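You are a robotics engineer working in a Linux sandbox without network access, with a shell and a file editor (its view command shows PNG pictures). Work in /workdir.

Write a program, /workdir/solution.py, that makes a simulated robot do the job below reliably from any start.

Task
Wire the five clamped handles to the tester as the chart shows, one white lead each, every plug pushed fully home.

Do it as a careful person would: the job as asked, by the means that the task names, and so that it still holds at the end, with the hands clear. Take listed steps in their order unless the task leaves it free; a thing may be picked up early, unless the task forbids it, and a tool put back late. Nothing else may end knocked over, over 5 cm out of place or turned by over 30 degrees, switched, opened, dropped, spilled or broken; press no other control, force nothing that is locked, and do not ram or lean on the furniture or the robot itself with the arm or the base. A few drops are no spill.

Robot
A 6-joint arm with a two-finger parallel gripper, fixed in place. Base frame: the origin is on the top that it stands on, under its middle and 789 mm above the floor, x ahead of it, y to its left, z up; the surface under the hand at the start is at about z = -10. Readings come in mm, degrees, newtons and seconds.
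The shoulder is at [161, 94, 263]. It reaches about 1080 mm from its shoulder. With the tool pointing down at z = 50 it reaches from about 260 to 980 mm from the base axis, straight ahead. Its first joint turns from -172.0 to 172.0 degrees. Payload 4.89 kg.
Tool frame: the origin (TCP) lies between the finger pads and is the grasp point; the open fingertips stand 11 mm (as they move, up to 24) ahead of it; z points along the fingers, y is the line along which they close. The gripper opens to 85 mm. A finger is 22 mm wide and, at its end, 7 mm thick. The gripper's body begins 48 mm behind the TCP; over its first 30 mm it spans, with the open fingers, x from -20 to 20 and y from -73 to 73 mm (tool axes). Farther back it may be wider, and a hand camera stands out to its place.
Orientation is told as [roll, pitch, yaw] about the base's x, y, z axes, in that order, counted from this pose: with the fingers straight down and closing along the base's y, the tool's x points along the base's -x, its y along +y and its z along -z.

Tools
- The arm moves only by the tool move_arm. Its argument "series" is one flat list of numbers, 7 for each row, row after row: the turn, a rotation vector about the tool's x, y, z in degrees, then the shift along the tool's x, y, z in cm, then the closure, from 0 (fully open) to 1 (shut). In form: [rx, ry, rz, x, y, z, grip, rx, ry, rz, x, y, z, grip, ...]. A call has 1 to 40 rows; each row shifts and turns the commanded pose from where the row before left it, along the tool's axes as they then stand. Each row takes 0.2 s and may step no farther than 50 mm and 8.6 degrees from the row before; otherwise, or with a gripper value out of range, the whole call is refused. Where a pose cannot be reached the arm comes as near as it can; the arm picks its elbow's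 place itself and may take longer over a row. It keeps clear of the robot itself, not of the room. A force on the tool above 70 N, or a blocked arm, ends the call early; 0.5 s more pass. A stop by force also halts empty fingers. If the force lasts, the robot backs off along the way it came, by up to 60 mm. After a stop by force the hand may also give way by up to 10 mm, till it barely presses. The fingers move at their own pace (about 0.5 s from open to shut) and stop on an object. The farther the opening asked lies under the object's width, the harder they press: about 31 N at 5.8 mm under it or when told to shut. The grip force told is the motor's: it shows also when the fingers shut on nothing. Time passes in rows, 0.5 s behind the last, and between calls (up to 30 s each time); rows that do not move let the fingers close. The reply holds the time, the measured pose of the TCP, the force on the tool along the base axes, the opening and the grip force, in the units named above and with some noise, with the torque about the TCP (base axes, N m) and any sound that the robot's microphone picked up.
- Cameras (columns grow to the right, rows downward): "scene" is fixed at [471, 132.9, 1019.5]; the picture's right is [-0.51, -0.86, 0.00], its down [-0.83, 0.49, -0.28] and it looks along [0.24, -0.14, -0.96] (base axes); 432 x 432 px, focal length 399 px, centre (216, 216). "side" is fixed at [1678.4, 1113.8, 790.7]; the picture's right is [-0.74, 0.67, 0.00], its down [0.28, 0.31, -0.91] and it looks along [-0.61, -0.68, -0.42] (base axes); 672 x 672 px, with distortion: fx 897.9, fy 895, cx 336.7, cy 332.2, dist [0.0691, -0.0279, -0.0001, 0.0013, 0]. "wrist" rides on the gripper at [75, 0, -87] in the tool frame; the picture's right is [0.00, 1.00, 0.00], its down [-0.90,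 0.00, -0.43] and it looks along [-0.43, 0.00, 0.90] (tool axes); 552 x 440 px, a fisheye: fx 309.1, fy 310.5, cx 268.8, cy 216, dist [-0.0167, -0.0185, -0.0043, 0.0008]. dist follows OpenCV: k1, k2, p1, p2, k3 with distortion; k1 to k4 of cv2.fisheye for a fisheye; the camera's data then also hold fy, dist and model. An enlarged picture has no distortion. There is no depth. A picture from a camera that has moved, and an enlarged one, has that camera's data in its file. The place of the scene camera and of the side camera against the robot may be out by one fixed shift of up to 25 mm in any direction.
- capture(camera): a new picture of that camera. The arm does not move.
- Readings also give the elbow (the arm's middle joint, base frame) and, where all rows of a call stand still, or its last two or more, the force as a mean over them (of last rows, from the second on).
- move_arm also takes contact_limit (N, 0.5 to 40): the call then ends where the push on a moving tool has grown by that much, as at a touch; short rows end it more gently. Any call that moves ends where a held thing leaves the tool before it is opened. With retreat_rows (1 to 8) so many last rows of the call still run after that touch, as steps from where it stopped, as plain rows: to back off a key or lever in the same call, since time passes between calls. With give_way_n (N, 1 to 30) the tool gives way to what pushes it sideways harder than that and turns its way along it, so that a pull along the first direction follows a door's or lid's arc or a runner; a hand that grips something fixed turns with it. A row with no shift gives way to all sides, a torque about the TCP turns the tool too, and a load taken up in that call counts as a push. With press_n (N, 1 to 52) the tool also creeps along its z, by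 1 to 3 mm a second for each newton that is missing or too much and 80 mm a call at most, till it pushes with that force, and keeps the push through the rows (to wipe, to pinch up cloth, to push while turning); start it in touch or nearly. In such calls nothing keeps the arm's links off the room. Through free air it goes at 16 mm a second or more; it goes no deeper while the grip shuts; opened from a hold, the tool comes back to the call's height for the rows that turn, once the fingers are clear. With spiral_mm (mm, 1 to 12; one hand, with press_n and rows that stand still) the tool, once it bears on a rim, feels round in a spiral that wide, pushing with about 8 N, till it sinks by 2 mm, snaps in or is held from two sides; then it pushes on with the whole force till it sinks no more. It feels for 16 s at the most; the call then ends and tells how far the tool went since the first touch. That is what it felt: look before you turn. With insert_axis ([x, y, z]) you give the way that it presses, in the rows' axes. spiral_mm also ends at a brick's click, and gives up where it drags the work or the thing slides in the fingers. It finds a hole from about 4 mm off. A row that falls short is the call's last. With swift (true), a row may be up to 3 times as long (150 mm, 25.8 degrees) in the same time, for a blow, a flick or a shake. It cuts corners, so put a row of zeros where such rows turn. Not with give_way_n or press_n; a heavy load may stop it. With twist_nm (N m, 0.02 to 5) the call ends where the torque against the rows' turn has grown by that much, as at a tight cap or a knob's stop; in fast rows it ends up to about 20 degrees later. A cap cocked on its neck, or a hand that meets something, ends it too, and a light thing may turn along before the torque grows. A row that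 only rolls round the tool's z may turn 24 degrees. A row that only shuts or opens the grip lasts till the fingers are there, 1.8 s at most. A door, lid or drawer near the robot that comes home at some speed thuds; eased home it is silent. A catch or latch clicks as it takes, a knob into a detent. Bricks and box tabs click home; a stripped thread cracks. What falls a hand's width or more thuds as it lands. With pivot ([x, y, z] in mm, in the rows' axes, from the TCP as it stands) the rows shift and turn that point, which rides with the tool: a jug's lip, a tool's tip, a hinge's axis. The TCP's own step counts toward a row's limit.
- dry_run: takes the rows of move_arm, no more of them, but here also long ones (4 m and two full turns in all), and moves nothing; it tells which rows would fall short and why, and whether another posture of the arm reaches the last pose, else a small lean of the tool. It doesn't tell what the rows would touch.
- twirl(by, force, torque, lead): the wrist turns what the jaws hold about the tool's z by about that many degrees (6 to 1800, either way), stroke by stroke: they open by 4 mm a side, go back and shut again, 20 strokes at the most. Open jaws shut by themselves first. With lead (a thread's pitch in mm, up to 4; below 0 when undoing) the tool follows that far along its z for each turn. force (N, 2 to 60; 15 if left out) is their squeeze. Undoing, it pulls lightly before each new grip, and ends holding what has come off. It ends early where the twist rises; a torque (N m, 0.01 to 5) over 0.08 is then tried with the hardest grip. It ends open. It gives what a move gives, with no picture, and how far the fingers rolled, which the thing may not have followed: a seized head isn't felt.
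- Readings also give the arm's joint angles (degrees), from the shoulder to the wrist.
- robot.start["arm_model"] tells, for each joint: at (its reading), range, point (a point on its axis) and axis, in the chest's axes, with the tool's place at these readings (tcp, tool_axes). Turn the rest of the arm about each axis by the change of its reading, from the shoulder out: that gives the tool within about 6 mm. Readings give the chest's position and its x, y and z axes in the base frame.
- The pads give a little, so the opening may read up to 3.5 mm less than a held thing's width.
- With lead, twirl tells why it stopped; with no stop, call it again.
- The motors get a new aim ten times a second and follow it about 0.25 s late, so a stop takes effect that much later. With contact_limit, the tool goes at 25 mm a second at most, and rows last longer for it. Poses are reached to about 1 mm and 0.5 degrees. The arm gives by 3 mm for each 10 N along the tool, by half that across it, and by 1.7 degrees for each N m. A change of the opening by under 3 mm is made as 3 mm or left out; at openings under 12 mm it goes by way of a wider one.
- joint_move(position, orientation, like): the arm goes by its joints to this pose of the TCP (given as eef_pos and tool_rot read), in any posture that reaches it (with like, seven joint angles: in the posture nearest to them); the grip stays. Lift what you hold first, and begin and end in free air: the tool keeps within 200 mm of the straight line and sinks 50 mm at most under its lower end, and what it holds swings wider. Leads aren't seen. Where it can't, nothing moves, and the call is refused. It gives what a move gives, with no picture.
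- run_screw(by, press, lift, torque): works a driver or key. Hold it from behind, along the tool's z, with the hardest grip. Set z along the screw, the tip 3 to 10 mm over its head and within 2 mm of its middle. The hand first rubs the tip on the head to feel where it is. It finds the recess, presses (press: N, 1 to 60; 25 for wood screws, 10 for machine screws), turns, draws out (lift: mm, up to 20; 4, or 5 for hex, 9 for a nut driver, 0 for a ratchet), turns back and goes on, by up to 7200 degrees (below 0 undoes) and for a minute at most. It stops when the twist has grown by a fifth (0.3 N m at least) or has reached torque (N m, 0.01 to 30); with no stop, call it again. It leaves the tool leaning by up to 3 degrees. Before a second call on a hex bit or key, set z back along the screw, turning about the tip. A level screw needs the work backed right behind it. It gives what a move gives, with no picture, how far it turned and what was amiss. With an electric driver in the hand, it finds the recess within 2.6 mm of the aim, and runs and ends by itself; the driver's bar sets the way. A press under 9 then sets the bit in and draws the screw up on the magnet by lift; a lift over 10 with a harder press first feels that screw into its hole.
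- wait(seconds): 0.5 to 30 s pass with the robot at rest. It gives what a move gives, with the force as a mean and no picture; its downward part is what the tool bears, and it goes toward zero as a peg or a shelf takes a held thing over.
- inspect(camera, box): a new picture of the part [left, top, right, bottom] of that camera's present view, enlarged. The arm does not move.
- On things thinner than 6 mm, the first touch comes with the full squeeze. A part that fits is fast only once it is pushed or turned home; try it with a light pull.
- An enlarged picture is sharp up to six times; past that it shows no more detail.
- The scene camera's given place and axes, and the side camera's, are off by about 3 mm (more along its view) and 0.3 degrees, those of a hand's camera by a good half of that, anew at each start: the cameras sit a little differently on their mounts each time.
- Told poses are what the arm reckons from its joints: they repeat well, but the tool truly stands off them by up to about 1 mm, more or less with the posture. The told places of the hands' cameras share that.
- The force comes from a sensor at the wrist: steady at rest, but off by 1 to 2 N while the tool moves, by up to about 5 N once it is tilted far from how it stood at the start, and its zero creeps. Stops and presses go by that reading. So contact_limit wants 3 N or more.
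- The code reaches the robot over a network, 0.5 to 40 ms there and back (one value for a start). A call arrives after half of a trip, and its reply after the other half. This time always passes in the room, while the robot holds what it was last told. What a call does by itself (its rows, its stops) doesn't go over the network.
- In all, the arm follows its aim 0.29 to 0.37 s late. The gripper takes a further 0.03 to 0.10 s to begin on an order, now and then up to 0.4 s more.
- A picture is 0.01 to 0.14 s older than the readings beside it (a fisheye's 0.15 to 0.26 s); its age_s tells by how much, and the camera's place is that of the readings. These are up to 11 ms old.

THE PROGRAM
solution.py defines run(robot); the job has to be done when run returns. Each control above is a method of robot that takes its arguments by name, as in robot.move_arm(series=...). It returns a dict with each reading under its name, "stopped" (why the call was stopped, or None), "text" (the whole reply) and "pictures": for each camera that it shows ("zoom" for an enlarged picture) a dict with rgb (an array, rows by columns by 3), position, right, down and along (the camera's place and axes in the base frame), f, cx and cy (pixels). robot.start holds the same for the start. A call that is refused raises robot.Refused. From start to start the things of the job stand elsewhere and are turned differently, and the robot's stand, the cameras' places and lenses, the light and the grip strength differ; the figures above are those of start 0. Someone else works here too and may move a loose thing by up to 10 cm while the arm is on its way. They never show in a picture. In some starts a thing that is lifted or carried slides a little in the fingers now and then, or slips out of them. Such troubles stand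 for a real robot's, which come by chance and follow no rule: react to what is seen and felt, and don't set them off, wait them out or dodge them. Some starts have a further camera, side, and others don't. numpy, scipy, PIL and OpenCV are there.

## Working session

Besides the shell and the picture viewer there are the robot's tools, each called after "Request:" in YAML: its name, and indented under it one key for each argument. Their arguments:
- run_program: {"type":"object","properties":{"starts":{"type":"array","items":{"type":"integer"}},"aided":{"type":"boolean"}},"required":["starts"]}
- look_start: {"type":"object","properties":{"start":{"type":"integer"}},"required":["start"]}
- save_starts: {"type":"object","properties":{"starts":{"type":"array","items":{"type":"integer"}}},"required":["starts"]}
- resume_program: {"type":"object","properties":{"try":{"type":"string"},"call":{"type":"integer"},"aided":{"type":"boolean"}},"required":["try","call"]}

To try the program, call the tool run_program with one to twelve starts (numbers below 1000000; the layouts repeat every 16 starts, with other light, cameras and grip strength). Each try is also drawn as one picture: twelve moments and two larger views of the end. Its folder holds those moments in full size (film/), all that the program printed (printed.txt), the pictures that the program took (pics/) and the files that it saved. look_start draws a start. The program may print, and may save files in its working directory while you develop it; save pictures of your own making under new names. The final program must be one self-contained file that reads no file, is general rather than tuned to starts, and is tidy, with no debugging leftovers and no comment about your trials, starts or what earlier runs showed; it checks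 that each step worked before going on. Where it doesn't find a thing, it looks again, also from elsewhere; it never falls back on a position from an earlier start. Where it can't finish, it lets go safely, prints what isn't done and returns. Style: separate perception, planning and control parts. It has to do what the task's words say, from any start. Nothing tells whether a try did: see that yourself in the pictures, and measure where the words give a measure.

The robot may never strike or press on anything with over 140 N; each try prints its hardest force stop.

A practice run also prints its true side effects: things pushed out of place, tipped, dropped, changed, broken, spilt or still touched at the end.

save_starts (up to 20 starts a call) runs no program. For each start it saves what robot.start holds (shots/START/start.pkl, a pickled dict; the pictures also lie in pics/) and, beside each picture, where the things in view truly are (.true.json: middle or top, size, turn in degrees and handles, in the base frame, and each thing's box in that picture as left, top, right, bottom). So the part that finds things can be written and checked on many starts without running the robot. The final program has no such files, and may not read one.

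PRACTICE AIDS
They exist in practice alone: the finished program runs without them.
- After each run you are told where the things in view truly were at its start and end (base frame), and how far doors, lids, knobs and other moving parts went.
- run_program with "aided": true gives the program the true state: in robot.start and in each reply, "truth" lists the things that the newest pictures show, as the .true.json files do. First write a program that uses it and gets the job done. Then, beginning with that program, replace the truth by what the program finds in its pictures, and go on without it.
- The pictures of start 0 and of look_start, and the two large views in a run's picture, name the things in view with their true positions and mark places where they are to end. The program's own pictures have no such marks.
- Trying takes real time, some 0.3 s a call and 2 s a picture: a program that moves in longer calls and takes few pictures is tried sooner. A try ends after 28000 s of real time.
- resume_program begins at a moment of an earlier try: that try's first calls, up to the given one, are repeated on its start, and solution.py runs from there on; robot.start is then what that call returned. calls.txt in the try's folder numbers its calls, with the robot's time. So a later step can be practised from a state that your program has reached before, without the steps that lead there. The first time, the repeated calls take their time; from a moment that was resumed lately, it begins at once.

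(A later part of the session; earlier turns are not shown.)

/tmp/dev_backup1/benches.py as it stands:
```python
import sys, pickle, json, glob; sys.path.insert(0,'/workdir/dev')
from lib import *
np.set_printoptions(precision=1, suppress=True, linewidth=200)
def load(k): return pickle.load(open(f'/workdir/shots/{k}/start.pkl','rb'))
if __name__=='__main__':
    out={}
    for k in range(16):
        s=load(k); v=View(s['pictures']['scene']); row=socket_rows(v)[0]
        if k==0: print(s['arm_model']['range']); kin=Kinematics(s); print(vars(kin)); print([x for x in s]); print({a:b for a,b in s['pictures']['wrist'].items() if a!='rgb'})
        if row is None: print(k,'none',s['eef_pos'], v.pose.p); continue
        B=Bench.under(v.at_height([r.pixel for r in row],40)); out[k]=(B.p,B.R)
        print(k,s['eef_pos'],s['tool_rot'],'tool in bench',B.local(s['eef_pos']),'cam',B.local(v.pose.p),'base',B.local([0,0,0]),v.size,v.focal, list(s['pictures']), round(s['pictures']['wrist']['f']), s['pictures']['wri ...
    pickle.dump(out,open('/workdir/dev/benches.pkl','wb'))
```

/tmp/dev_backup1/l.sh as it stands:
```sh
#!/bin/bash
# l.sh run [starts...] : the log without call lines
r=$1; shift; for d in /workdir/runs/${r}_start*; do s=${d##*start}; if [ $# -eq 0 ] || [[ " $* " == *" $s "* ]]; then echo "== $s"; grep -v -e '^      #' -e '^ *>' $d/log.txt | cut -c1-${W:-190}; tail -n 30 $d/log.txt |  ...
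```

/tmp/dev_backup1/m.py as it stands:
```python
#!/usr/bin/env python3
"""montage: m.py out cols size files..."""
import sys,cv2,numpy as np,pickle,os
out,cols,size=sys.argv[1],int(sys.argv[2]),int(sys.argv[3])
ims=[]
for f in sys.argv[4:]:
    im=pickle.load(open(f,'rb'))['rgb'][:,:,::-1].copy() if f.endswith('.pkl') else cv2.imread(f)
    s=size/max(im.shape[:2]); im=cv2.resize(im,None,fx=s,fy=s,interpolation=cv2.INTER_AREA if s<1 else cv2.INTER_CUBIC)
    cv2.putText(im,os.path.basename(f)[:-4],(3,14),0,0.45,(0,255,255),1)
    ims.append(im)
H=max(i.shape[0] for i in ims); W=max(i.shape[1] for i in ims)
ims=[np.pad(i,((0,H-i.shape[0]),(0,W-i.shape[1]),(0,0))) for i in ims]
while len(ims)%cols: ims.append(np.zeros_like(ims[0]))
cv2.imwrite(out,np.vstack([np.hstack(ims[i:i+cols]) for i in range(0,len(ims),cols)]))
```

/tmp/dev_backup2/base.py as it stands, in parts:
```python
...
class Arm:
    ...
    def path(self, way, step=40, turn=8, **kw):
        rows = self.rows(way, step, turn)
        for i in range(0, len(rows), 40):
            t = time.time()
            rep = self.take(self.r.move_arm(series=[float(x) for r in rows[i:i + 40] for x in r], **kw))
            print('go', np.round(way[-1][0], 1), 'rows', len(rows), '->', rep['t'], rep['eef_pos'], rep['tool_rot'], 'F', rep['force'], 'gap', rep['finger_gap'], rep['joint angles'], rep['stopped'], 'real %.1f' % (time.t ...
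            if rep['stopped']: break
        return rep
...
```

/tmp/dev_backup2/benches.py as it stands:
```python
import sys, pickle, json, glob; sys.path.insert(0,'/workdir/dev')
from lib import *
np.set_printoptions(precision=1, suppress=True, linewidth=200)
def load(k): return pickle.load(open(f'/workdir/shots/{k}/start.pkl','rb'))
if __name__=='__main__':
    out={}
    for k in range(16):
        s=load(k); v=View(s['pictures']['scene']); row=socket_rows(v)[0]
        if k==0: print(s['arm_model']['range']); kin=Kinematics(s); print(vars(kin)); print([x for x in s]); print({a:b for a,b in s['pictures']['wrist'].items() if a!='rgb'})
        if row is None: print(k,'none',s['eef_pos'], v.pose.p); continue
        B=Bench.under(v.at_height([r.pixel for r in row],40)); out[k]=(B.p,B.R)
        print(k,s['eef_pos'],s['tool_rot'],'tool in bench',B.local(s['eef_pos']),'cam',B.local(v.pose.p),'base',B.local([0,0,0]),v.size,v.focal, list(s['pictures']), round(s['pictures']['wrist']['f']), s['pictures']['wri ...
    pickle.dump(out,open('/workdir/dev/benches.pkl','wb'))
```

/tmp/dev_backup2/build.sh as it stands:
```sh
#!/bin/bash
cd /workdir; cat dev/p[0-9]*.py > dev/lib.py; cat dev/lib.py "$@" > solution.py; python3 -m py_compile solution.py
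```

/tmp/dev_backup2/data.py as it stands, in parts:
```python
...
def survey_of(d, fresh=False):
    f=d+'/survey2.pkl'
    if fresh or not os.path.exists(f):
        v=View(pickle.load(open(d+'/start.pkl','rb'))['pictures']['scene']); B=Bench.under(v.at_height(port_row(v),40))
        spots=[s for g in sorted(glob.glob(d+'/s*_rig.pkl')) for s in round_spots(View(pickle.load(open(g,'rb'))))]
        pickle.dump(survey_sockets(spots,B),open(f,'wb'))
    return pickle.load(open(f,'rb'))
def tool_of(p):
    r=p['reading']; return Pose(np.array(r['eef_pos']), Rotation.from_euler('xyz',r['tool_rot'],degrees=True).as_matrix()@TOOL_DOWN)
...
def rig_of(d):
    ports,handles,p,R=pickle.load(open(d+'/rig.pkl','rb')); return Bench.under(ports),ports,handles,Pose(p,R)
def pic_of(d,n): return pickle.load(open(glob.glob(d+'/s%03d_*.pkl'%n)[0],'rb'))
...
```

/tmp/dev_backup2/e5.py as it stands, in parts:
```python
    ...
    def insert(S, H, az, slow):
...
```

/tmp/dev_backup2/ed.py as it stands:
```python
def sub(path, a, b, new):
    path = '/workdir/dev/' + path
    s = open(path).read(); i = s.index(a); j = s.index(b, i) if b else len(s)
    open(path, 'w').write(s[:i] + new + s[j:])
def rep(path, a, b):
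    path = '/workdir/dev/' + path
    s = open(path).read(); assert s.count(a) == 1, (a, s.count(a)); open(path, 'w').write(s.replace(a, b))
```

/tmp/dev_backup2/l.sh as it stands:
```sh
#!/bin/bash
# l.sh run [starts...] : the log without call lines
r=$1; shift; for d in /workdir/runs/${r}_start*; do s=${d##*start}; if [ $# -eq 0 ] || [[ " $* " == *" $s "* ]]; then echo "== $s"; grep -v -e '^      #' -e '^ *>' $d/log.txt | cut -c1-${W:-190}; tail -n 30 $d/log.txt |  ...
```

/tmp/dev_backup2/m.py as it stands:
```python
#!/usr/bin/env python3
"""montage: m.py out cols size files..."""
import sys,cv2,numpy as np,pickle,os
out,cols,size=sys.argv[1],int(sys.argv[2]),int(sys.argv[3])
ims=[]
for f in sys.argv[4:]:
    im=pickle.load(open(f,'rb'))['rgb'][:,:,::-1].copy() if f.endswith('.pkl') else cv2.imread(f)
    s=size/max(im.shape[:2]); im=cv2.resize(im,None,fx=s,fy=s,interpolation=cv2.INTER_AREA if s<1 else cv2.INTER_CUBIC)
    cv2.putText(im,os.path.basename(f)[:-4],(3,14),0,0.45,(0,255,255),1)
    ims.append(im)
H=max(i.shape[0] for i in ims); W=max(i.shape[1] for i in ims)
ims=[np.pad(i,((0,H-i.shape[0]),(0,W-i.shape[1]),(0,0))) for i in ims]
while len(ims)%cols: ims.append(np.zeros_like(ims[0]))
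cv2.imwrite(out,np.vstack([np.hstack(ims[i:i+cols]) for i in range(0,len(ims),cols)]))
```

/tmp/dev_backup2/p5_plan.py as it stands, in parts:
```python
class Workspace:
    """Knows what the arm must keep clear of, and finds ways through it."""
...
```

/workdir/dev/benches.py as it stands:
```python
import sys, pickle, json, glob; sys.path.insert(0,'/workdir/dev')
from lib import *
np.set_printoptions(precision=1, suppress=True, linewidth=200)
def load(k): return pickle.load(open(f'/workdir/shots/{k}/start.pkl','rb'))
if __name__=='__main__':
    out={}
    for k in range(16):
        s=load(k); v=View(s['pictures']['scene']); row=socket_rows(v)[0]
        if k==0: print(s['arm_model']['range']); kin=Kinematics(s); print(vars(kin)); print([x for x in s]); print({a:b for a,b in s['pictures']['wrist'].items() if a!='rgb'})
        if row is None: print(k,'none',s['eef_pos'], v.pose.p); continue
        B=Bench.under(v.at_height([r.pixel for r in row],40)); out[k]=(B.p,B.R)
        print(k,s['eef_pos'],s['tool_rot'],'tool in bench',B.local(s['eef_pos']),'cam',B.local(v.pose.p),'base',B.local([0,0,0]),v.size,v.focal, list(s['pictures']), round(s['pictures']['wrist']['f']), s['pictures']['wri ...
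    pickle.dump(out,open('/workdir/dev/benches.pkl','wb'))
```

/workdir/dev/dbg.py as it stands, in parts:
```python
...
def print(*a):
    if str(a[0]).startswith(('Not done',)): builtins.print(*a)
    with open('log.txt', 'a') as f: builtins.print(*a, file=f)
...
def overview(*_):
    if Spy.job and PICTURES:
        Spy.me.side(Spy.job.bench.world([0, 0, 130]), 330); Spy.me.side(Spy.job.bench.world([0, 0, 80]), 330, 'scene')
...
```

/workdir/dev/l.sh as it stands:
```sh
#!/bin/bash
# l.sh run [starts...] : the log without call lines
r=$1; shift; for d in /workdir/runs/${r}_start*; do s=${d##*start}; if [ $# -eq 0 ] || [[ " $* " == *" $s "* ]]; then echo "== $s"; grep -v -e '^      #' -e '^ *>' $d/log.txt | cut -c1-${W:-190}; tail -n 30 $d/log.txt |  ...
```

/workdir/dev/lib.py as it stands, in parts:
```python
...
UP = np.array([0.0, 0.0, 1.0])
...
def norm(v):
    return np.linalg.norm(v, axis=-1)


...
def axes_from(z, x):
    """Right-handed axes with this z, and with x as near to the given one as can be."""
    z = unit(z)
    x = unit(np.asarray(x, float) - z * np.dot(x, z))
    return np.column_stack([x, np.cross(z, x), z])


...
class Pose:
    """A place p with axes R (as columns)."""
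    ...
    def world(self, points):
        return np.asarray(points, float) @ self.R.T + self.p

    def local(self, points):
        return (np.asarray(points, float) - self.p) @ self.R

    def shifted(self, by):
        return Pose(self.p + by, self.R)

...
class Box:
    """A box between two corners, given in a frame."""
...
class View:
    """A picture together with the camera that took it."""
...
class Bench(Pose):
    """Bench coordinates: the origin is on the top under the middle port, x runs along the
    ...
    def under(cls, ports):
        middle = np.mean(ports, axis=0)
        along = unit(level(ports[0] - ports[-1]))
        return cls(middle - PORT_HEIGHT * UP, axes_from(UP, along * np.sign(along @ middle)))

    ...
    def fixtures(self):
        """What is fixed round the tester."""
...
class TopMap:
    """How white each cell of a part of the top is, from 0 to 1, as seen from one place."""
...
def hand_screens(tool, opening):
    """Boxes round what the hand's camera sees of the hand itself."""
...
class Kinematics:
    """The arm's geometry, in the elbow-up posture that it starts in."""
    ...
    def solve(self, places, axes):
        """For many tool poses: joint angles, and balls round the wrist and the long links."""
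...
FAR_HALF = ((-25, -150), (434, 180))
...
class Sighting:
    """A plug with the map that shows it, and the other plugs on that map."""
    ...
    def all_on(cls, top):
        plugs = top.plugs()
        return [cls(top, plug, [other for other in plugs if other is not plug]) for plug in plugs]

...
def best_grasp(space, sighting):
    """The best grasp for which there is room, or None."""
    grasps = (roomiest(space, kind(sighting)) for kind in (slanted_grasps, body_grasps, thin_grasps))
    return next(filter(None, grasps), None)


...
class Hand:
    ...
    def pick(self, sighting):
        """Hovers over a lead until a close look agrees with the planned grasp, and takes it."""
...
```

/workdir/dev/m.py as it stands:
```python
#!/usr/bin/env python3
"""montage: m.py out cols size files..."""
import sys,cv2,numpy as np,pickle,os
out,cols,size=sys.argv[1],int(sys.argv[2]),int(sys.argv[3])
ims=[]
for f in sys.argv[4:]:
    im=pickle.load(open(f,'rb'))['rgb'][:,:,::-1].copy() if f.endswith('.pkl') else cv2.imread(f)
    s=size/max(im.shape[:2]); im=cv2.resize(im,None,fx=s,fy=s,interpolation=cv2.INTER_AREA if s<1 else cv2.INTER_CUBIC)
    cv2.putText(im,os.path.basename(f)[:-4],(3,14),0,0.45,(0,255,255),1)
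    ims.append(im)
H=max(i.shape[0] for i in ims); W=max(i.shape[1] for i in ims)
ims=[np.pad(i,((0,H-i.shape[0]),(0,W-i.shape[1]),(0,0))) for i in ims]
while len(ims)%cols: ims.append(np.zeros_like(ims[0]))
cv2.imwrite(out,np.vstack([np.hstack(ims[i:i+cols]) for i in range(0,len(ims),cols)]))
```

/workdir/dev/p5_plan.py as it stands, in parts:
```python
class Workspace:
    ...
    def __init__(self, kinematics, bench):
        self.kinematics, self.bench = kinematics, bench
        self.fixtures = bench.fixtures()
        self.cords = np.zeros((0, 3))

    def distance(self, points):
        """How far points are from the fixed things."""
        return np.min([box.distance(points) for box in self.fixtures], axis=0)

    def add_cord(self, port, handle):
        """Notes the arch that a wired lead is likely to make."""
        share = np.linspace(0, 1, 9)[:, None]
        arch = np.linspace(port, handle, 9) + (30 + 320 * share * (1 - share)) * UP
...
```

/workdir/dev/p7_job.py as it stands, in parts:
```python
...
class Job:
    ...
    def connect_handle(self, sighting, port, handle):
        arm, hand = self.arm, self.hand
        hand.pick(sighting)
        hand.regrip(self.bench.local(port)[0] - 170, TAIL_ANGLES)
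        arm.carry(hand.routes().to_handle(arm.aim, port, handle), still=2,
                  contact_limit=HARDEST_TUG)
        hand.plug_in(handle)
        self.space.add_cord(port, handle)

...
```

View /workdir/v/a.png

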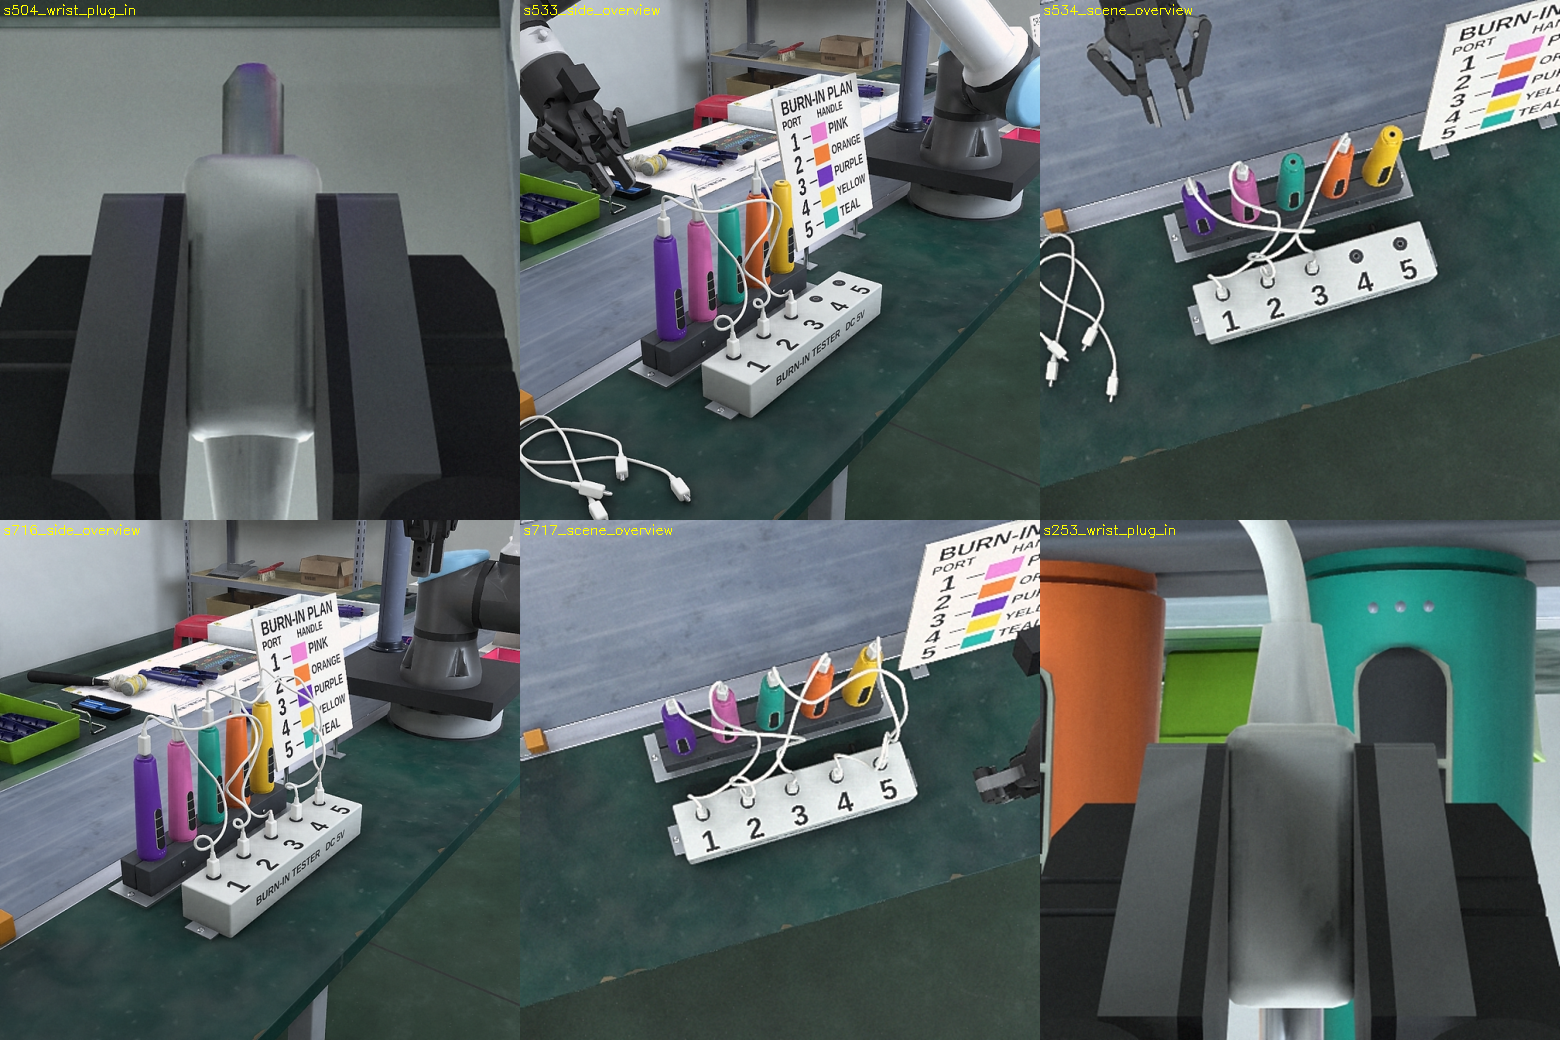

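```bash
cd /workdir; cat > dev/seat.py <<'E'
# seat.py RUN [starts]: for every socket the history of true seated heights (relative to the lowest of its row) and tilt
import sys; sys.path.insert(0,'/workdir/dev')
from data import *
for d in sorted(glob.glob('/workdir/runs/%s_start*'%sys.argv[1])):
    if sys.argv[2:] and d.split('start')[1] not in sys.argv[2:]: continue
    B,ports,handles,c=rig_of(d); H={}
    for f in sorted(glob.glob(d+'/s*overview.pkl'),key=lambda f:int(os.path.basename(f)[1:].split('_')[0])):
        n=int(os.path.basename(f)[1:].split('_')[0]); T=[t for t in pickle.load(open(f,'rb'))['truth'] or [] if t['name']=='white plug']
        for name,S in (('p',ports),('h',handles)):
            for i,s in enumerate(S):
                for t in T:
                    if norm(s+12*UP-t['centre'])<8:
                        v='%.1f/%d'%(t['centre'][2]-s[2],t.get('tilt',0)); L=H.setdefault(name+str(i+1),[])
                        if not L or L[-1][1]!=v: L.append((n,v))
    print(d[-11:],'  '.join(k+':'+' '.join('%s'%v+('@%d'%n if len(L)>1 else '') for n,v in L) for k,L in sorted(H.items())))
E
python3 dev/seat.py 022; python3 dev/seat.py 016
```

```text
022_start32 h1:11.1/2@99 11.1/1@318  h2:10.6/2@178 10.6/1@263  h3:11.5/1@263 11.5/3@318  h4:10.3/0  h5:10.8/1  p1:13.2/0  p2:13.0/1@136 13.0/0@178  p3:12.7/1@232 12.7/0@318  p4:12.6/1  p5:11.3/0@403 12.3/0@433
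022_start34 h1:10.0/1@116 10.0/0@609  h2:10.0/0  h3:11.0/2@533 13.0/4@609 13.0/3@713  h4:11.0/3@597 11.0/1@682  h5:10.0/1  p1:9.8/0  p2:10.8/1  p3:10.7/2@470 10.7/1@533  p4:9.7/1@567 9.7/0@597  p5:9.8/0
022_start35 h1:10.5/2@132 11.5/1@352  h2:10.3/0  h3:10.6/0@352 11.6/3@442  h4:11.2/4@499 11.2/2@581 11.2/1@614  h5:11.4/3  p1:11.2/2@88 11.2/1@132  p2:11.3/2@197 11.3/0@243  p3:11.4/1@301 11.4/0@517  p4:12.5/4@442 12.5/1@499  p5:11.5/1@581 11.5/0@614
022_start36 h1:11.7/1  h2:11.7/1@158 11.7/0@355  h3:11.7/0  h4:11.6/3@424 11.6/2@504  h5:11.7/3  p1:12.5/2@68 12.5/1@97  p2:12.5/0@130 12.5/1@233  p3:12.5/1@233 12.5/0@281 12.5/1@330  p4:12.5/3@392 12.5/1@424  p5:12.5/0
016_start32 h1:11.4/2@110 11.4/1@218  p1:15.5/1@64 15.5/5@79 16.5/1@110  p2:13.2/4@149 14.2/5@218 13.2/4@293
016_start33 h1:12.8/0  h2:12.6/1@210 12.6/0@263 12.6/1@597  h3:12.9/4@309 12.9/3@561  h4:12.5/3  h5:12.7/1  p1:12.3/4@66 12.3/2@118 12.3/1@263  p2:12.3/1@178 12.3/0@210 12.3/1@263 12.3/0@309  p3:12.3/5@263 13.3/1@309 13.3/0@561  p4:12.3/2@474 12.3/0@509  p5:12.3/4@561 12.3/1@597
016_start36 h1:11.6/0  h2:11.7/3@372 11.7/2@454 11.7/1@886  h3:11.6/4@454 11.6/3@507 11.6/2@772  h4:11.7/1  p1:12.1/2@194 12.1/1@263  p2:12.1/3@337 12.1/2@372  p3:12.1/3@424 12.1/1@454 12.1/0@772  p4:12.1/3@507 12.1/1@553 12.1/2@772
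016_start39 h1:11.0/5@138 11.0/4@323 11.0/3@360  h2:9.9/0  h3:9.9/2@360 10.9/12@405 10.9/11@557 10.9/10@588  h4:9.9/2  h5:10.9/4  p1:12.2/2@74 12.2/1@138  p2:12.2/3@201 12.2/1@251  p3:13.3/4@323 13.3/2@360  p4:12.3/4@405 12.3/1@463  p5:13.4/4@557 13.4/2@588
```

```bash
cd /workdir; awk '/#602 /,/#611 /' runs/022_start34/log.txt | sed -e 's/  */ /g' -e 's/ r[0-9]* / /' | cut -c1-120; cat > /tmp/t14.py <<'E'
import sys; sys.path.insert(0,'/workdir/dev')
from data import *
for d,n,dz in (('runs/022_start34',609,0),('runs/016_start39',367,-30),('runs/022_start35',364,0),('runs/022_start34',540,-30),('runs/022_start34',618,-30)):
    B,ports,handles,c=rig_of(d); K=Kinematics(pickle.load(open(d+'/start.pkl','rb'))); q=tool_of(pic_of(d,n)).shifted(dz*UP)
    j,w,l=K.solve(q.p[None],q.R[None]); balls=np.vstack([w[0],l[0][:8]])
    print(d,n,B.local(q.p).round(),(q.R[:,2]@B.R).round(2))
    for h in handles[[2,0]]:
        top=h+33*UP; D=norm(balls[:,:3]-top)-balls[:,3]; i=D.argmin(); print('  ',B.local(h).round(),'ball',i,B.local(balls[i,:3]).round(),'gap %.0f'%D[i])
E
python3 /tmp/t14.py; d=runs/022_start34; python3 dev/m.py v/a.png 3 520 $d/s609_*.pkl $d/s610_*.pkl runs/022_start35/s364_*.pkl
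```

```text
 #602 t1161.5 n24 [360.7 27. 57.4] F [ 0. -0.5 0.1] g 26.4 J6 103.1
 <nose_up @604 1.86 TRUE [-0.2 -0.1 -1.2] tilt 92 
 #605 t1163.5 n5 [358.8 18. 47.2] F [0.3 0.2 0.5] g 19.6 J6 104.2 the forearm leant on something, up to 33 N
 #606 t1164.4 n1 [359. 20.2 46.7] F [0.2 0.2 0.2] g 19.6 J6 104.0 the forearm leant on something, up to 54 N
 #607 t1168.8 n14 4.0 [367.2 1.9 50.2] F [ 0.1 0.5 -0.2] g 19.6 J6 103.2 the forearm leant on something, up to 94 N stop
 #608 t1174.9 n25 4.0 [368.3 -5.7 49.6] F [-0.4 0.1 0.5] g 19.6 J6 103.8 the forearm leant on something, up to 90 N stop
 !!SETBACK close_on @608 the fingers came down on something
Trying again: the fingers came down on something.
 #611 t1176.1 n1 [368.2 -6.3 49.7] F [-0.4 0.1 0.7] g 26.4 J6 103.8
runs/022_start34 609 [368.  -6.  50.] [ 0.4  0.1 -0.9]
   [ 120. -103.  181.] ball 9 [ 112. -144.  256.] gap 14
   [  60. -103.  181.] ball 10 [  67. -138.  270.] gap 21
runs/016_start39 367 [318.  91.  28.] [ 0.1  0.5 -0.9]
   [ 121. -103.  183.] ball 9 [ 120. -135.  251.] gap 1
   [  61. -103.  183.] ball 10 [  75. -129.  265.] gap 11
runs/022_start35 364 [269.  42.  38.] [-0.1 -0.3 -1. ]
   [ 121. -103.  182.] ball 8 [166. -30. 273.] gap 57
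   [  60. -103.  182.] ball 9 [111.   1. 288.] gap 90
runs/022_start34 540 [290.  56.  28.] [ 0.1  0.5 -0.9]
   [ 120. -103.  181.] ball 5 [164. -93. 237.] gap 5
   [  60. -103.  181.] ball 9 [  94. -164.  260.] gap 38
runs/022_start34 618 [361.  27.  27.] [ 0.3  0.4 -0.9]
   [ 120. -103.  181.] ball 5 [ 190. -102.  214.] gap 24
   [  60. -103.  181.] ball 10 [  72. -165.  242.] gap 24
```

View /workdir/v/a.png

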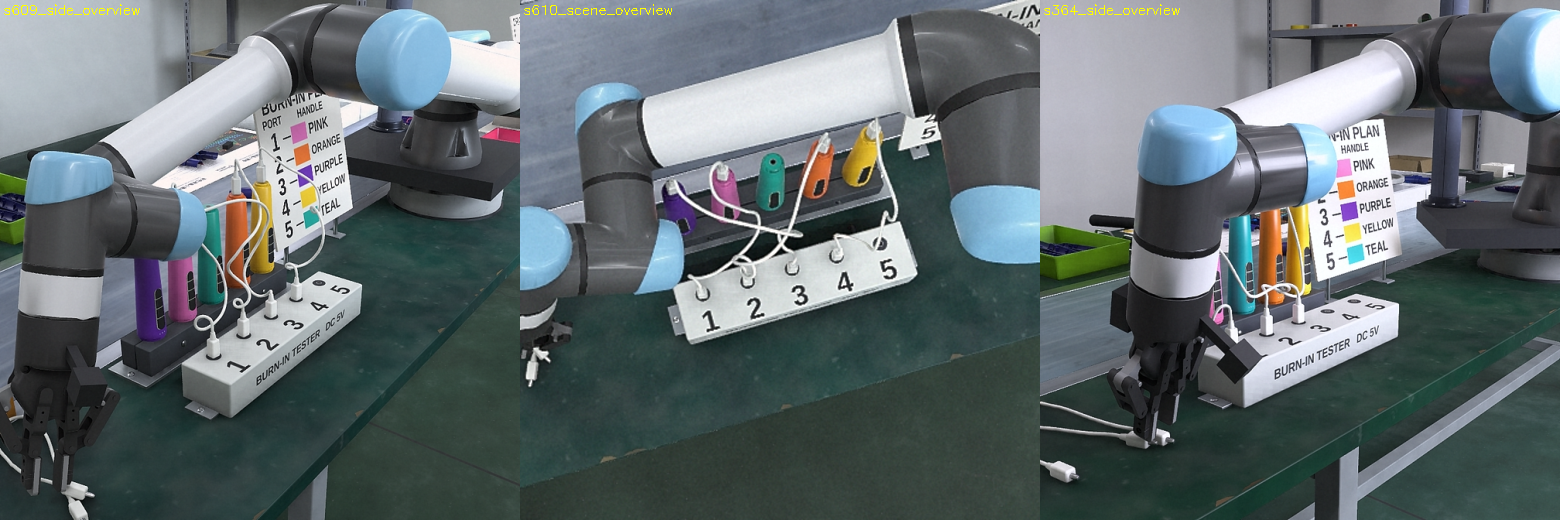

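```bash
cd /workdir; grep -H "leant" runs/0{16,22}_*/log.txt | sed -e 's/  */ /g' | cut -c1-170; grep -h "^      #" runs/0{16,22}_*/log.txt | sed 's/.*J6 [-0-9.]* *//' | sed 's/-\?[0-9.]\+/N/g' | cut -c1-150 | sort | uniq -c | sort -rn | head -30; grep -i "hardest" runs/022_start34/calls.txt | tail -2; cat runs/022_start34/printed.txt | tail -3
```

```text
runs/016_start39/log.txt: #370 t709.6 r1146 n14 4.0 [317.8 90.1 28.9] F [-0.4 -0.4 3.2] g 26.4 J6 107.3 the forearm leant on something, up to 33 N stopped in row 13: touc
runs/016_start39/log.txt: #371 t710.4 r1149 n1 [316.3 91.7 29.2] F [-0.4 -0.7 2.2] g 26.4 J6 106.9 the forearm leant on something, up to 11 N
runs/016_start39/log.txt: #372 t711.6 r1152 n1 [316.5 92.7 29.5] F [-0.4 -0.8 1.3] g 12.0 J6 106.9 the forearm leant on something, up to 9 N
runs/016_start39/log.txt: #373 t712.6 r1156 n2 [315.9 92.7 53.5] F [-0.7 -0.9 1.3] g 12.0 J6 106.9 the forearm leant on something, up to 10 N
runs/022_start32/log.txt: #271 t522.6 r694 n3 [260.3 9.4 42.1] F [ 0.1 -1.3 -0.2] g 26.0 J6 12.2 the forearm leant on something, up to 7 N
runs/022_start32/log.txt: #272 t523.5 r696 n1 [260.6 8.1 38.6] F [-0.2 -0.9 -0.3] g 26.0 J6 12.6 the forearm leant on something, up to 11 N
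runs/022_start32/log.txt: #273 t526.9 r704 n14 4.0 [265.3 8.8 30.6] F [-0.6 -0.9 -0.5] g 26.0 J6 12.6 the forearm leant on something, up to 58 N
runs/022_start32/log.txt: #274 t527.8 r706 n1 4.0 [265.3 8.8 30.5] F [-0.3 -0.6 -0.5] g 26.0 J6 12.6 the forearm leant on something, up to 59 N
runs/022_start32/log.txt: #275 t528.7 r709 n1 [260.2 8.3 31. ] F [-0.1 -1. -0.9] g 26.0 J6 12.6 the forearm leant on something, up to 59 N
runs/022_start32/log.txt: #276 t529.7 r711 n1 [260.2 8.4 31.2] F [ 0. -0.8 -1.1] g 12.1 J6 12.6 the forearm leant on something, up to 10 N
runs/022_start32/log.txt: #277 t530.8 r714 n2 [259.9 8. 54.6] F [-0.2 -0.9 -1.4] g 12.1 J6 12.6 the forearm leant on something, up to 8 N
runs/022_start34/log.txt: #605 t1163.5 r1674 n5 [358.8 18. 47.2] F [0.3 0.2 0.5] g 19.6 J6 104.2 the forearm leant on something, up to 33 N
runs/022_start34/log.txt: #606 t1164.4 r1676 n1 [359. 20.2 46.7] F [0.2 0.2 0.2] g 19.6 J6 104.0 the forearm leant on something, up to 54 N
runs/022_start34/log.txt: #607 t1168.8 r1687 n14 4.0 [367.2 1.9 50.2] F [ 0.1 0.5 -0.2] g 19.6 J6 103.2 the forearm leant on something, up to 94 N stopped in row 14: the 
runs/022_start34/log.txt: #608 t1174.9 r1699 n25 4.0 [368.3 -5.7 49.6] F [-0.4 0.1 0.5] g 19.6 J6 103.8 the forearm leant on something, up to 90 N stopped in row 25: the 
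runs/022_start35/log.txt: #375 t679.2 r1016 n1 [293.1 -1.5 38.7] F [-0.7 0. 0.4] g 17.8 J6 56.9 the forearm leant on something, up to 5 N
runs/022_start35/log.txt: #376 t682.6 r1027 n14 4.0 [295.3 -2.4 25.1] F [-0.8 -0.3 0. ] g 17.8 J6 56.9 the forearm leant on something, up to 41 N
runs/022_start35/log.txt: #377 t683.5 r1030 n1 [293.4 -1.7 26.6] F [-0. -0.1 -0.4] g 17.8 J6 57.0 the forearm leant on something, up to 37 N
runs/022_start35/log.txt: #378 t684.5 r1036 n1 [293.5 -1.7 26.2] F [-0.1 -0.3 0.5] g 2.2 J6 57.0 the forearm leant on something, up to 10 N
runs/022_start35/log.txt: #379 t685.5 r1042 n2 [292.3 -1.7 49.2] F [ 0.1 0.2 -0.5] g 2.2 J6 56.9 the forearm leant on something, up to 10 N
   3431 
    284 stopped in row N: touch
     75 heard: snap
     65 the tool went since the first touch: [N, N, N] stopped in row N: it sank and bears again, or is held from two sides
     27 the tool went since the first touch: [N, N, N]
     17 the forearm leant on something, up to N N
     13 heard: pop
      9 the tool went since the first touch: [N, N, N] heard: snap stopped in row N: it sank and bears again, or is held from two sides
      2 the forearm leant on something, up to N N stopped in row N: the arm was blocked (forearm on something outside)
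      2 heard: thud
      1 the forearm leant on something, up to N N stopped in row N: touch
      1 heard: thud, thud
```

```bash
cd /workdir; cat > /tmp/t15.py <<'E'
import sys,re; sys.path.insert(0,'/workdir/dev')
from data import *
for d in sorted(glob.glob('runs/022_*')+glob.glob('runs/016_*')):
    B,ports,handles,c=rig_of(d); K=Kinematics(pickle.load(open(d+'/start.pkl','rb'))); wired=0; calls=[]
    for l in open(d+'/log.txt'):
        if 'is wired' in l: wired+=1
        if l.startswith('      #'): calls.append(l)
        if '<close_on' in l and wired:
            z=np.array(re.search(r'z\[([^\]]*)\]',l).group(1).split(),float); out=[]
            pics=sorted(glob.glob(d+'/s*pick.pkl'),key=lambda f:abs(int(os.path.basename(f)[1:].split('_')[0])-int(l.split('@')[1].split()[0])+5)); R0=tool_of(pickle.load(open(pics[0],'rb'))).R
            R=R0 if norm(R0[:,2]@B.R-z)<0.09 else axes_from(B.R@z,[1,0,0])
            for cl in calls[-5:]:
                p=np.array(re.search(r'\[([^\]]*)\]',cl).group(1).split(),float)
                j,w,k=K.solve(B.world(p)[None],R[None]); balls=np.vstack([w[0],np.linspace(k[0][0],k[0][7],50)])
                D=norm(balls[:,None,:3]-(handles[:wired]+33*UP))-balls[:,3:]; m=re.search(r'up to (\d+)',cl)
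                out.append((D.min(),m.group(1) if m else '-')); i,h=np.unravel_index(D.argmin(),D.shape)
            if min(o[0] for o in out)<30: print(d[5:],l.split()[1],p.round(),z,' '.join('%.0f/%s'%o for o in out),i,((balls[i,:3]-handles[h]-33*UP)@B.R).round(),h)
E
python3 /tmp/t15.py
```

```text
016_start36 @565 [322.  50.  26.] [ 0.1 -0.1 -1. ] 40/- 37/- 28/- 28/- 29/- 8 [55. 29. 41.] 2
016_start39 @372 [316.  93.  30.] [ 0.1  0.5 -0.9] 15/- 12/- 2/33 2/11 1/9 9 [ -3. -30.  36.] 2
016_start39 @510 [371.  -6.  31.] [ 0.3  0.3 -0.9] 31/- 30/- 26/- 26/- 26/- 18 [  3. -60.  40.] 0
022_start32 @276 [260.   8.  31.] [ 0.  0. -1.] 22/11 16/58 16/59 15/59 15/10 8 [ 11. -15.  58.] 2
022_start34 @545 [291.  56.  29.] [ 0.1  0.5 -0.9] 16/- 14/- 6/- 6/- 6/- 6 [ 39. -25.  25.] 2
022_start34 @623 [361.  27.  29.] [ 0.3  0.4 -0.9] 26/- 26/- 23/- 23/- 23/- 18 [ -0. -61.  34.] 0
022_start35 @378 [294.  -2.  26.] [ 0.  0. -1.] 35/- 32/5 18/41 21/37 20/10 9 [-12.  14.  64.] 2
```

```bash
cd /workdir/dev && python3 - <<'E'
from ed import *
rep('p5_plan.py', '''        self.cords = np.zeros((0, 3))

    def distance(self, points):
        """How far points are from the fixed things."""
        return np.min([box.distance(points) for box in self.fixtures], axis=0)

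    def add_cord(self, port, handle):
        """Notes the arch that a wired lead is likely to make."""
''', '''        self.plugs = []
        self.cords = np.zeros((0, 3))

    def distance(self, points):
        """How far points are from the fixed things."""
        return np.min([box.distance(points) for box in self.fixtures + self.plugs], axis=0)

    def add_lead(self, port, handle):
        """Notes a wired lead: its plugs with the stiff ends of its cord, and its likely arch."""
        self.plugs += [Box(Pose(socket, self.bench.R), (-5, -5, 0), (5, 5, 58))
                       for socket in (port, handle)]
''')
rep('p7_job.py', 'add_cord', 'add_lead')
E
cd /workdir; sed -i 's/add_cord/add_lead/' /tmp/t1[03].py; dev/build.sh dev/dbg.py; cat > /tmp/t16.py <<'E'
import sys; sys.path.insert(0,'/workdir/dev')
from data import *
for k in map(int, sys.argv[1:]):
    d=f'/workdir/runs/009_start{k}'; S=survey_of(d); B=Bench.under(S.ports); H=S.handles[[1,3,0,4,2]]
    p=pickle.load(open(glob.glob(d+f'/s*_far.pkl')[0],'rb'))
    M=TopMap([View(p,S.correction)],B,FAR_HALF,1.0,B.fixtures()+hand_screens(tool_of(p),26)); P=sorted(Sighting.all_on(M),key=lambda s:B.local(s.plug.p)[0])
    out=[]
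    for q in P:
        o=''
        for n in (0,2,4):
            W=Workspace(Kinematics(load(k-16)),B)
            for a,b in zip(S.ports[:n],H): W.add_lead(a,b)
            g=best_grasp(W,q); o+=' '+('-' if not g else ('S' if g.slanted else {12:'b',5.5:'p',4:'c'}[g.width])+'%.0f'%g.cost)
        pp=[i for i,s in enumerate(P) if s.plug is q.plug.partner]
        out.append('%.0f,%.0f%s%s'%(*B.local(q.plug.p)[:2],'>%d'%pp[0] if pp else '',o))
    print(k-16,' | '.join(out))
E
python3 /tmp/t16.py 16 18 19 20 21 22 23 25 26 27
```

```text
0 175,80>1 b0 b1 b1 | 251,124>0 S2 S7 b0 | 257,11>3 b0 b2 b3 | 340,68>2 b4 b5 b5 | 357,131>5 b5 b5 b5 | 358,95>4 b6 b6 b6
2 181,50 b1 b1 b1 | 213,79 S1 S4 b1 | 292,69 S3 S4 b1 | 306,-3>4 b2 b3 b3 | 344,5 p7 p10 p10 | 365,27 b4 c13 c16
3 193,120 b2 b2 b2 | 231,152 b0 b0 b0 | 266,39>3 p6 p7 p7 | 284,29>2 c7 c10 c10 | 368,27 b9 b10 b10 | 403,21 - - -
4 203,102 p6 p6 p6 | 203,82 c12 c13 c14 | 293,67>3 S3 b0 b0 | 331,76>2 b1 b1 b1 | 373,58>5 b5 b8 b8 | 411,56>4 - - -
5 121,154 b2 b2 b2 | 309,35 b0 b1 b1 | 344,-23 b5 b9 b12 | 371,77>4 b8 b9 b9 | 402,78>3 - - -
6 181,146 b0 b0 b0 | 218,146 b0 b0 b0 | 290,-22 b0 b1 b4 | 316,-53 b3 b6 b12 | 328,113>5 S2 b1 b1 | 417,78>4 - - -
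7 171,83>1 S1 S1 S4 | 227,135>0 b0 b0 b0 | 319,108>3 S4 b2 b2 | 369,105>2 b3 b8 b8 | 376,5>5 b6 b10 b10 | 398,18>4 b13 b17 b17
9 198,99>3 S0 S1 S2 | 236,112 S0 S2 S4 | 282,39>3 b1 b3 b3 | 320,25>2 b1 b4 b5 | 337,76>5 b3 b4 b4 | 393,88>4 - - -
10 108,119>1 S2 b0 b0 | 226,140>0 S1 b0 b0 | 259,57>4 S2 S2 b0 | 294,80>2 S2 S4 S4 | 326,145>2 S1 b1 b1 | 377,137>3 b1 b3 b3
11 234,49>1 b2 b3 b3 | 239,106>0 S3 b0 b0 | 287,126>3 S3 b0 b0 | 304,47>2 S3 S3 b0 | 348,144 b1 b3 b3 | 421,94>3 c17 - -
```

```bash
cd /workdir; W=150 dev/l.sh 022 36 | grep -v -e '^ *\[' | awk '/@230/,/@316/' | cut -c1-140;  W=150 dev/l.sh 022 36 | grep -v -e '^ *\[' | awk '/@327/,/@379/' | cut -c1-140; W=150 dev/l.sh 022 35 | grep -v -e '^ *\[' | awk '/@349/,/@405/' | cut -c1-140; W=150 dev/l.sh 022 35 | grep -v -e '^ *\[' | awk '/@496/,/@544/' | cut -c1-140; ls runs/022_start34/s2[34]* runs/022_start36/s2[34]* | grep -v arg | tr '\n' ' '
```

```text
   <push_home @230  seated 5 tip [ 9.3  0.4 -0.6] 
  <look_over @237 (P(-74,106 h85 c36) P(33,-60 h-161 c51) P(53,-47 h49 c24))  
 <find_free_end @237 P(-74,106 h85 c36)  
   <nose_up @240 -35.33 TRUE [5.6 0.4 7.5] tilt 55 
   <close_on @245  SLANT(-77,100 h74 z[ 0.   0.2 -1. ] w12 o26 c0 cost0.0) Pose([ 6.3 -0.  16.3] 44.5) 
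   <plug_advance @249 (6.30 0.59) TRUE [ 4.1 -0.   8.3] tilt 2 
   <push_home @275  seated 5 tip [16.6 -0.4  9.5] 
  !!SETBACK plug_in @280 the plug did not snap home
Trying again: the plug did not snap home.
  <look_over @289 (P(-61,93 h148 c36) P(43,-60 h-155 c42))  
 <find_free_end @289 P(-61,93 h148 c36)  
   <nose_up @292 -53.16 TRUE [ 7.7  0.9 11.5] tilt 37 
   <close_on @297  move(-60,87 h131 z[ 0.2 -0.2 -1. ] w12 o26 c0 cost0.4) Pose([-0.6  0.  13.4] 51.7) 
   <nose_up @305 0.07 TRUE [0.5 0.4 0.5] tilt 90 
    <nose_up @308 -0.81 TRUE [0.  0.1 0.5] tilt 90 
    <close_on @313  SLANT(-170,118 h-177 z[-0.7 -0.  -0.7] w12 o26 c0 cost0.1) Pose([-2.6  0.  24.7] 44.5) 
   <plug_advance @316 (1.00 0.50) TRUE [ 1.5 -0.2 -0.7] tilt 2 
   <push_home @327  seated 6 tip [10.2 -0.7  1.2] 
Port 3 is wired.
  <look_over @334 (P(291,68 h104 c351+) P(329,76 h99 c351+) P(371,58 h82 c348+) P(409,56 h80 c348+) P(103,-50 h-42 c3))  
  <next_lead @334 P(329,76 h99 c351+)  
   <nose_up @337 7.67 TRUE [ 1.9 -0.1  0.5] tilt 90 
   <close_on @342  move(328,76 h98 z[ 0.2 -0.2 -1. ] w12 o26 c0 cost1.5) Pose([ 0.7  0.  22.6] 112.5) 
  <lay_out @347  x-280 side -1 tail [-308.6  117. ] 
   <nose_up @354 0.00 TRUE [-6.1  4.4  2.5] tilt 101 
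   !!SETBACK pick @354 there is no room to grasp the lead
Trying again: there is no room to grasp the lead.
  <look_over @361 (P(359,34 h11 c354+) P(15,137 h-22 c24) P(317,47 h48 c351+))  
  <look_over @364 (P(-304,117 h-152 c93) P(13,140 h-11 c84))  
  <next_lead @364 P(15,137 h-22 c24)  
   <nose_up @367 10.62 TRUE [-0.5 -0.8  2.5] tilt 101 
   <close_on @372  SLANT(18,137 h-21 z[ 0.8 -0.3 -0.6] w12 o26 c0 cost0.1) Pose([-1.9 -0.  25. ] 45.5) 
  <lay_out @377  x-270 side 1 tail [-288.2  105. ] 
   <plug_advance @379 (-0.70 0.68) TRUE [-0.2  0.2  0.3] tilt 3 
   <push_home @349  seated 6 tip [ 9.7 -0.9  0.9] 
Port 3 is wired.
  <look_over @356 (P(267,37 h100 c348+) P(284,27 h110 c348+) P(369,25 h97 c159) P(404,20 h59 c162))  
  <next_lead @356 P(267,37 h100 c348+)  
   <nose_up @359 6.85 TRUE [ 2.   0.1 -0.6] tilt 90 
   !!SETBACK close_on @363 the fingers came down on something
Trying again: the fingers came down on something.
  <look_over @370 (P(368,27 h97 c159) P(404,22 h59 c165) P(267,38 h100 c351+) P(283,29 h111 c351+))  
  <next_lead @370 P(283,29 h111 c351+)  
   <nose_up @373 1.18 TRUE [ 1.1 -0.4 -0.6] tilt 90 
   <close_on @378  move(293,-1 h109 z[ 0.  0. -1.] w4 o18 c0 cost8.6) Pose([ 1.  -0.  20.2] 90.1) 
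  <lay_out @383  x-280 side -1 tail [-321.5  101.2] 
   <nose_up @390 -2.78 TRUE [ 1.5 -0.7  0.4] tilt 88 
    <nose_up @393 0.33 TRUE [ 1.  -0.2  0.4] tilt 88 
    <close_on @398  SLANT(29,91 h-55 z[ 0.4 -0.6 -0.7] w12 o26 c0 cost0.0) Pose([-1.9  0.  26.1] 45.2) 
  <lay_out @403  x-270 side 1 tail [-180.8   93.8] 
   <plug_advance @405 (1.00 0.69) TRUE [0.8 0.8 0.4] tilt 1 
   <push_home @496  seated 8 tip [9.1 0.6 1. ] 
Port 4 is wired.
  <look_over @503 (P(369,25 h97 c159) P(405,20 h59 c162))  
  <next_lead @503 P(369,25 h97 c159)  
   <nose_up @506 20.94 TRUE [ 3.6 -0.2 -0.6] tilt 90 
   <close_on @511  move(368,21 h98 z[ 0.4 -0.5 -0.8] w12 o20 c0 cost8.7) Pose([ 3.2  0.  25.6] 142.4) 
  <lay_out @516  x-330 side -1 tail [-304.2  111.3] 
   !!SETBACK put_down @516 there is no clear way for the arm
Trying again: there is no clear way for the arm.
  <look_over @526 ()  
  <look_over @529 (P(-290,104 h-164 c105) P(-39,102 h-54 c75))  
  <next_lead @529 P(-39,102 h-54 c75)  
   <nose_up @532 3.93 TRUE [0.3 0.1 0.4] tilt 93 
   <close_on @537  SLANT(-41,101 h-55 z[ 0.4 -0.6 -0.6] w12 o26 c0 cost0.1) Pose([-2.1 -0.  25.5] 43.8) 
  <lay_out @542  x-330 side 1 tail [-282.3   80.7] 
   <plug_advance @544 (1.10 0.68) TRUE [ 0.9  0.1 -0.9] tilt 0 
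runs/022_start34/s230_wrist_pick.pkl runs/022_start34/s231_wrist_pick.pkl runs/022_start34/s233_wrist_pick.pkl runs/022_start34/s234_wrist_pick.pkl runs/022_start34/s236_wrist_pick.pkl runs/022_start34/s237_wrist_pick.pkl runs/022_start34/s239_wrist_pick.pkl runs/022_start34/s240_wrist_pick.pkl runs/022_start34/s249_wrist_lay_out.pkl runs/022_start36/s233_side_overview.pkl runs/022_start36/s234_scene_overview.pkl runs/022_start36/s236_wrist_look_over.pkl runs/022_start36/s237_wrist_look_over.pkl runs/022_start36/s239_wrist_pick.pkl runs/022_start36/s240_wrist_pick.pkl runs/022_start36/s249_wrist_plug_in.pkl 
```

```bash
cd /workdir; a=runs/022_start34; b=runs/022_start36; c=runs/022_start35; python3 dev/m.py v/a.png 4 400 $a/s230*.pkl $a/s239*.pkl $b/s233*.pkl $b/s239*.pkl $b/s249*.pkl $b/s353*.pkl $b/s356*.pkl $c/s358*.pkl; grep -e nose_up $a/log.txt | awk '/@231/,/@240/'; W=150 dev/l.sh 022 36 | grep -e lay_out -e free_end; awk '/#360 /,/#363 /' $c/log.txt
```

```text
   <nose_up @231 2.05 TRUE [-3.4 -0.3 -1.2] tilt 88 
   <nose_up @234 -3.38 TRUE [-0.2 -0.  -1.2] tilt 88 
   <nose_up @237 1.18 TRUE [-3.8 -0.3 -1.2] tilt 88 
   <nose_up @240 -1.49 TRUE [-0.3 -0.  -1.2] tilt 88 
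  <lay_out @30  x-164 side -1 tail [-162.7  116.9] 
  <lay_out @50  x-90 side 1 tail [-98.2  98.5] 
 <find_free_end @72 P(-100,96 h178 c60)  
  <lay_out @116  x-150 side 1 tail [-98.3 123.5] 
 <find_free_end @134 P(-94,121 h136 c78)  
  <lay_out @176  x-220 side -1 tail [-193.8   93.3] 
  <lay_out @214  x-210 side 1 tail [-104.1   84.7] 
 <find_free_end @237 P(-74,106 h85 c36)  
 <find_free_end @289 P(-61,93 h148 c36)  
  <lay_out @347  x-280 side -1 tail [-308.6  117. ] 
  <lay_out @377  x-270 side 1 tail [-288.2  105. ] 
 <find_free_end @396 P(-285,115 h150 c132)  
  <lay_out @441  x-330 side -1 tail [-383.4  106.4] 
  <lay_out @461  x-330 side 1 tail [-341.5  101.3] 
 <find_free_end @479 P(-339,106 h138 c189)  
      #360 t665.2 r999 n4  [268.3  41.3  46.2] F [-0.9  0.6 -0.7] g 25.5 J6 71.9
      #361 t666.1 r999 n1  [268.2  41.2  42.7] F [-1.3  0.2 -0.3] g 25.5 J6 71.4
      #362 t668.0 r1001 n14 4.0 [268.8  41.7  37.9] F [-1.6  0.5  0.3] g 25.5 J6 71.4 stopped in row 7: touch
      #363 t669.1 r1002 n11 4.0 [268.9  41.6  37.9] F [-1.2  0.5  0. ] g 25.5 J6 71.4 stopped in row 3: touch
```

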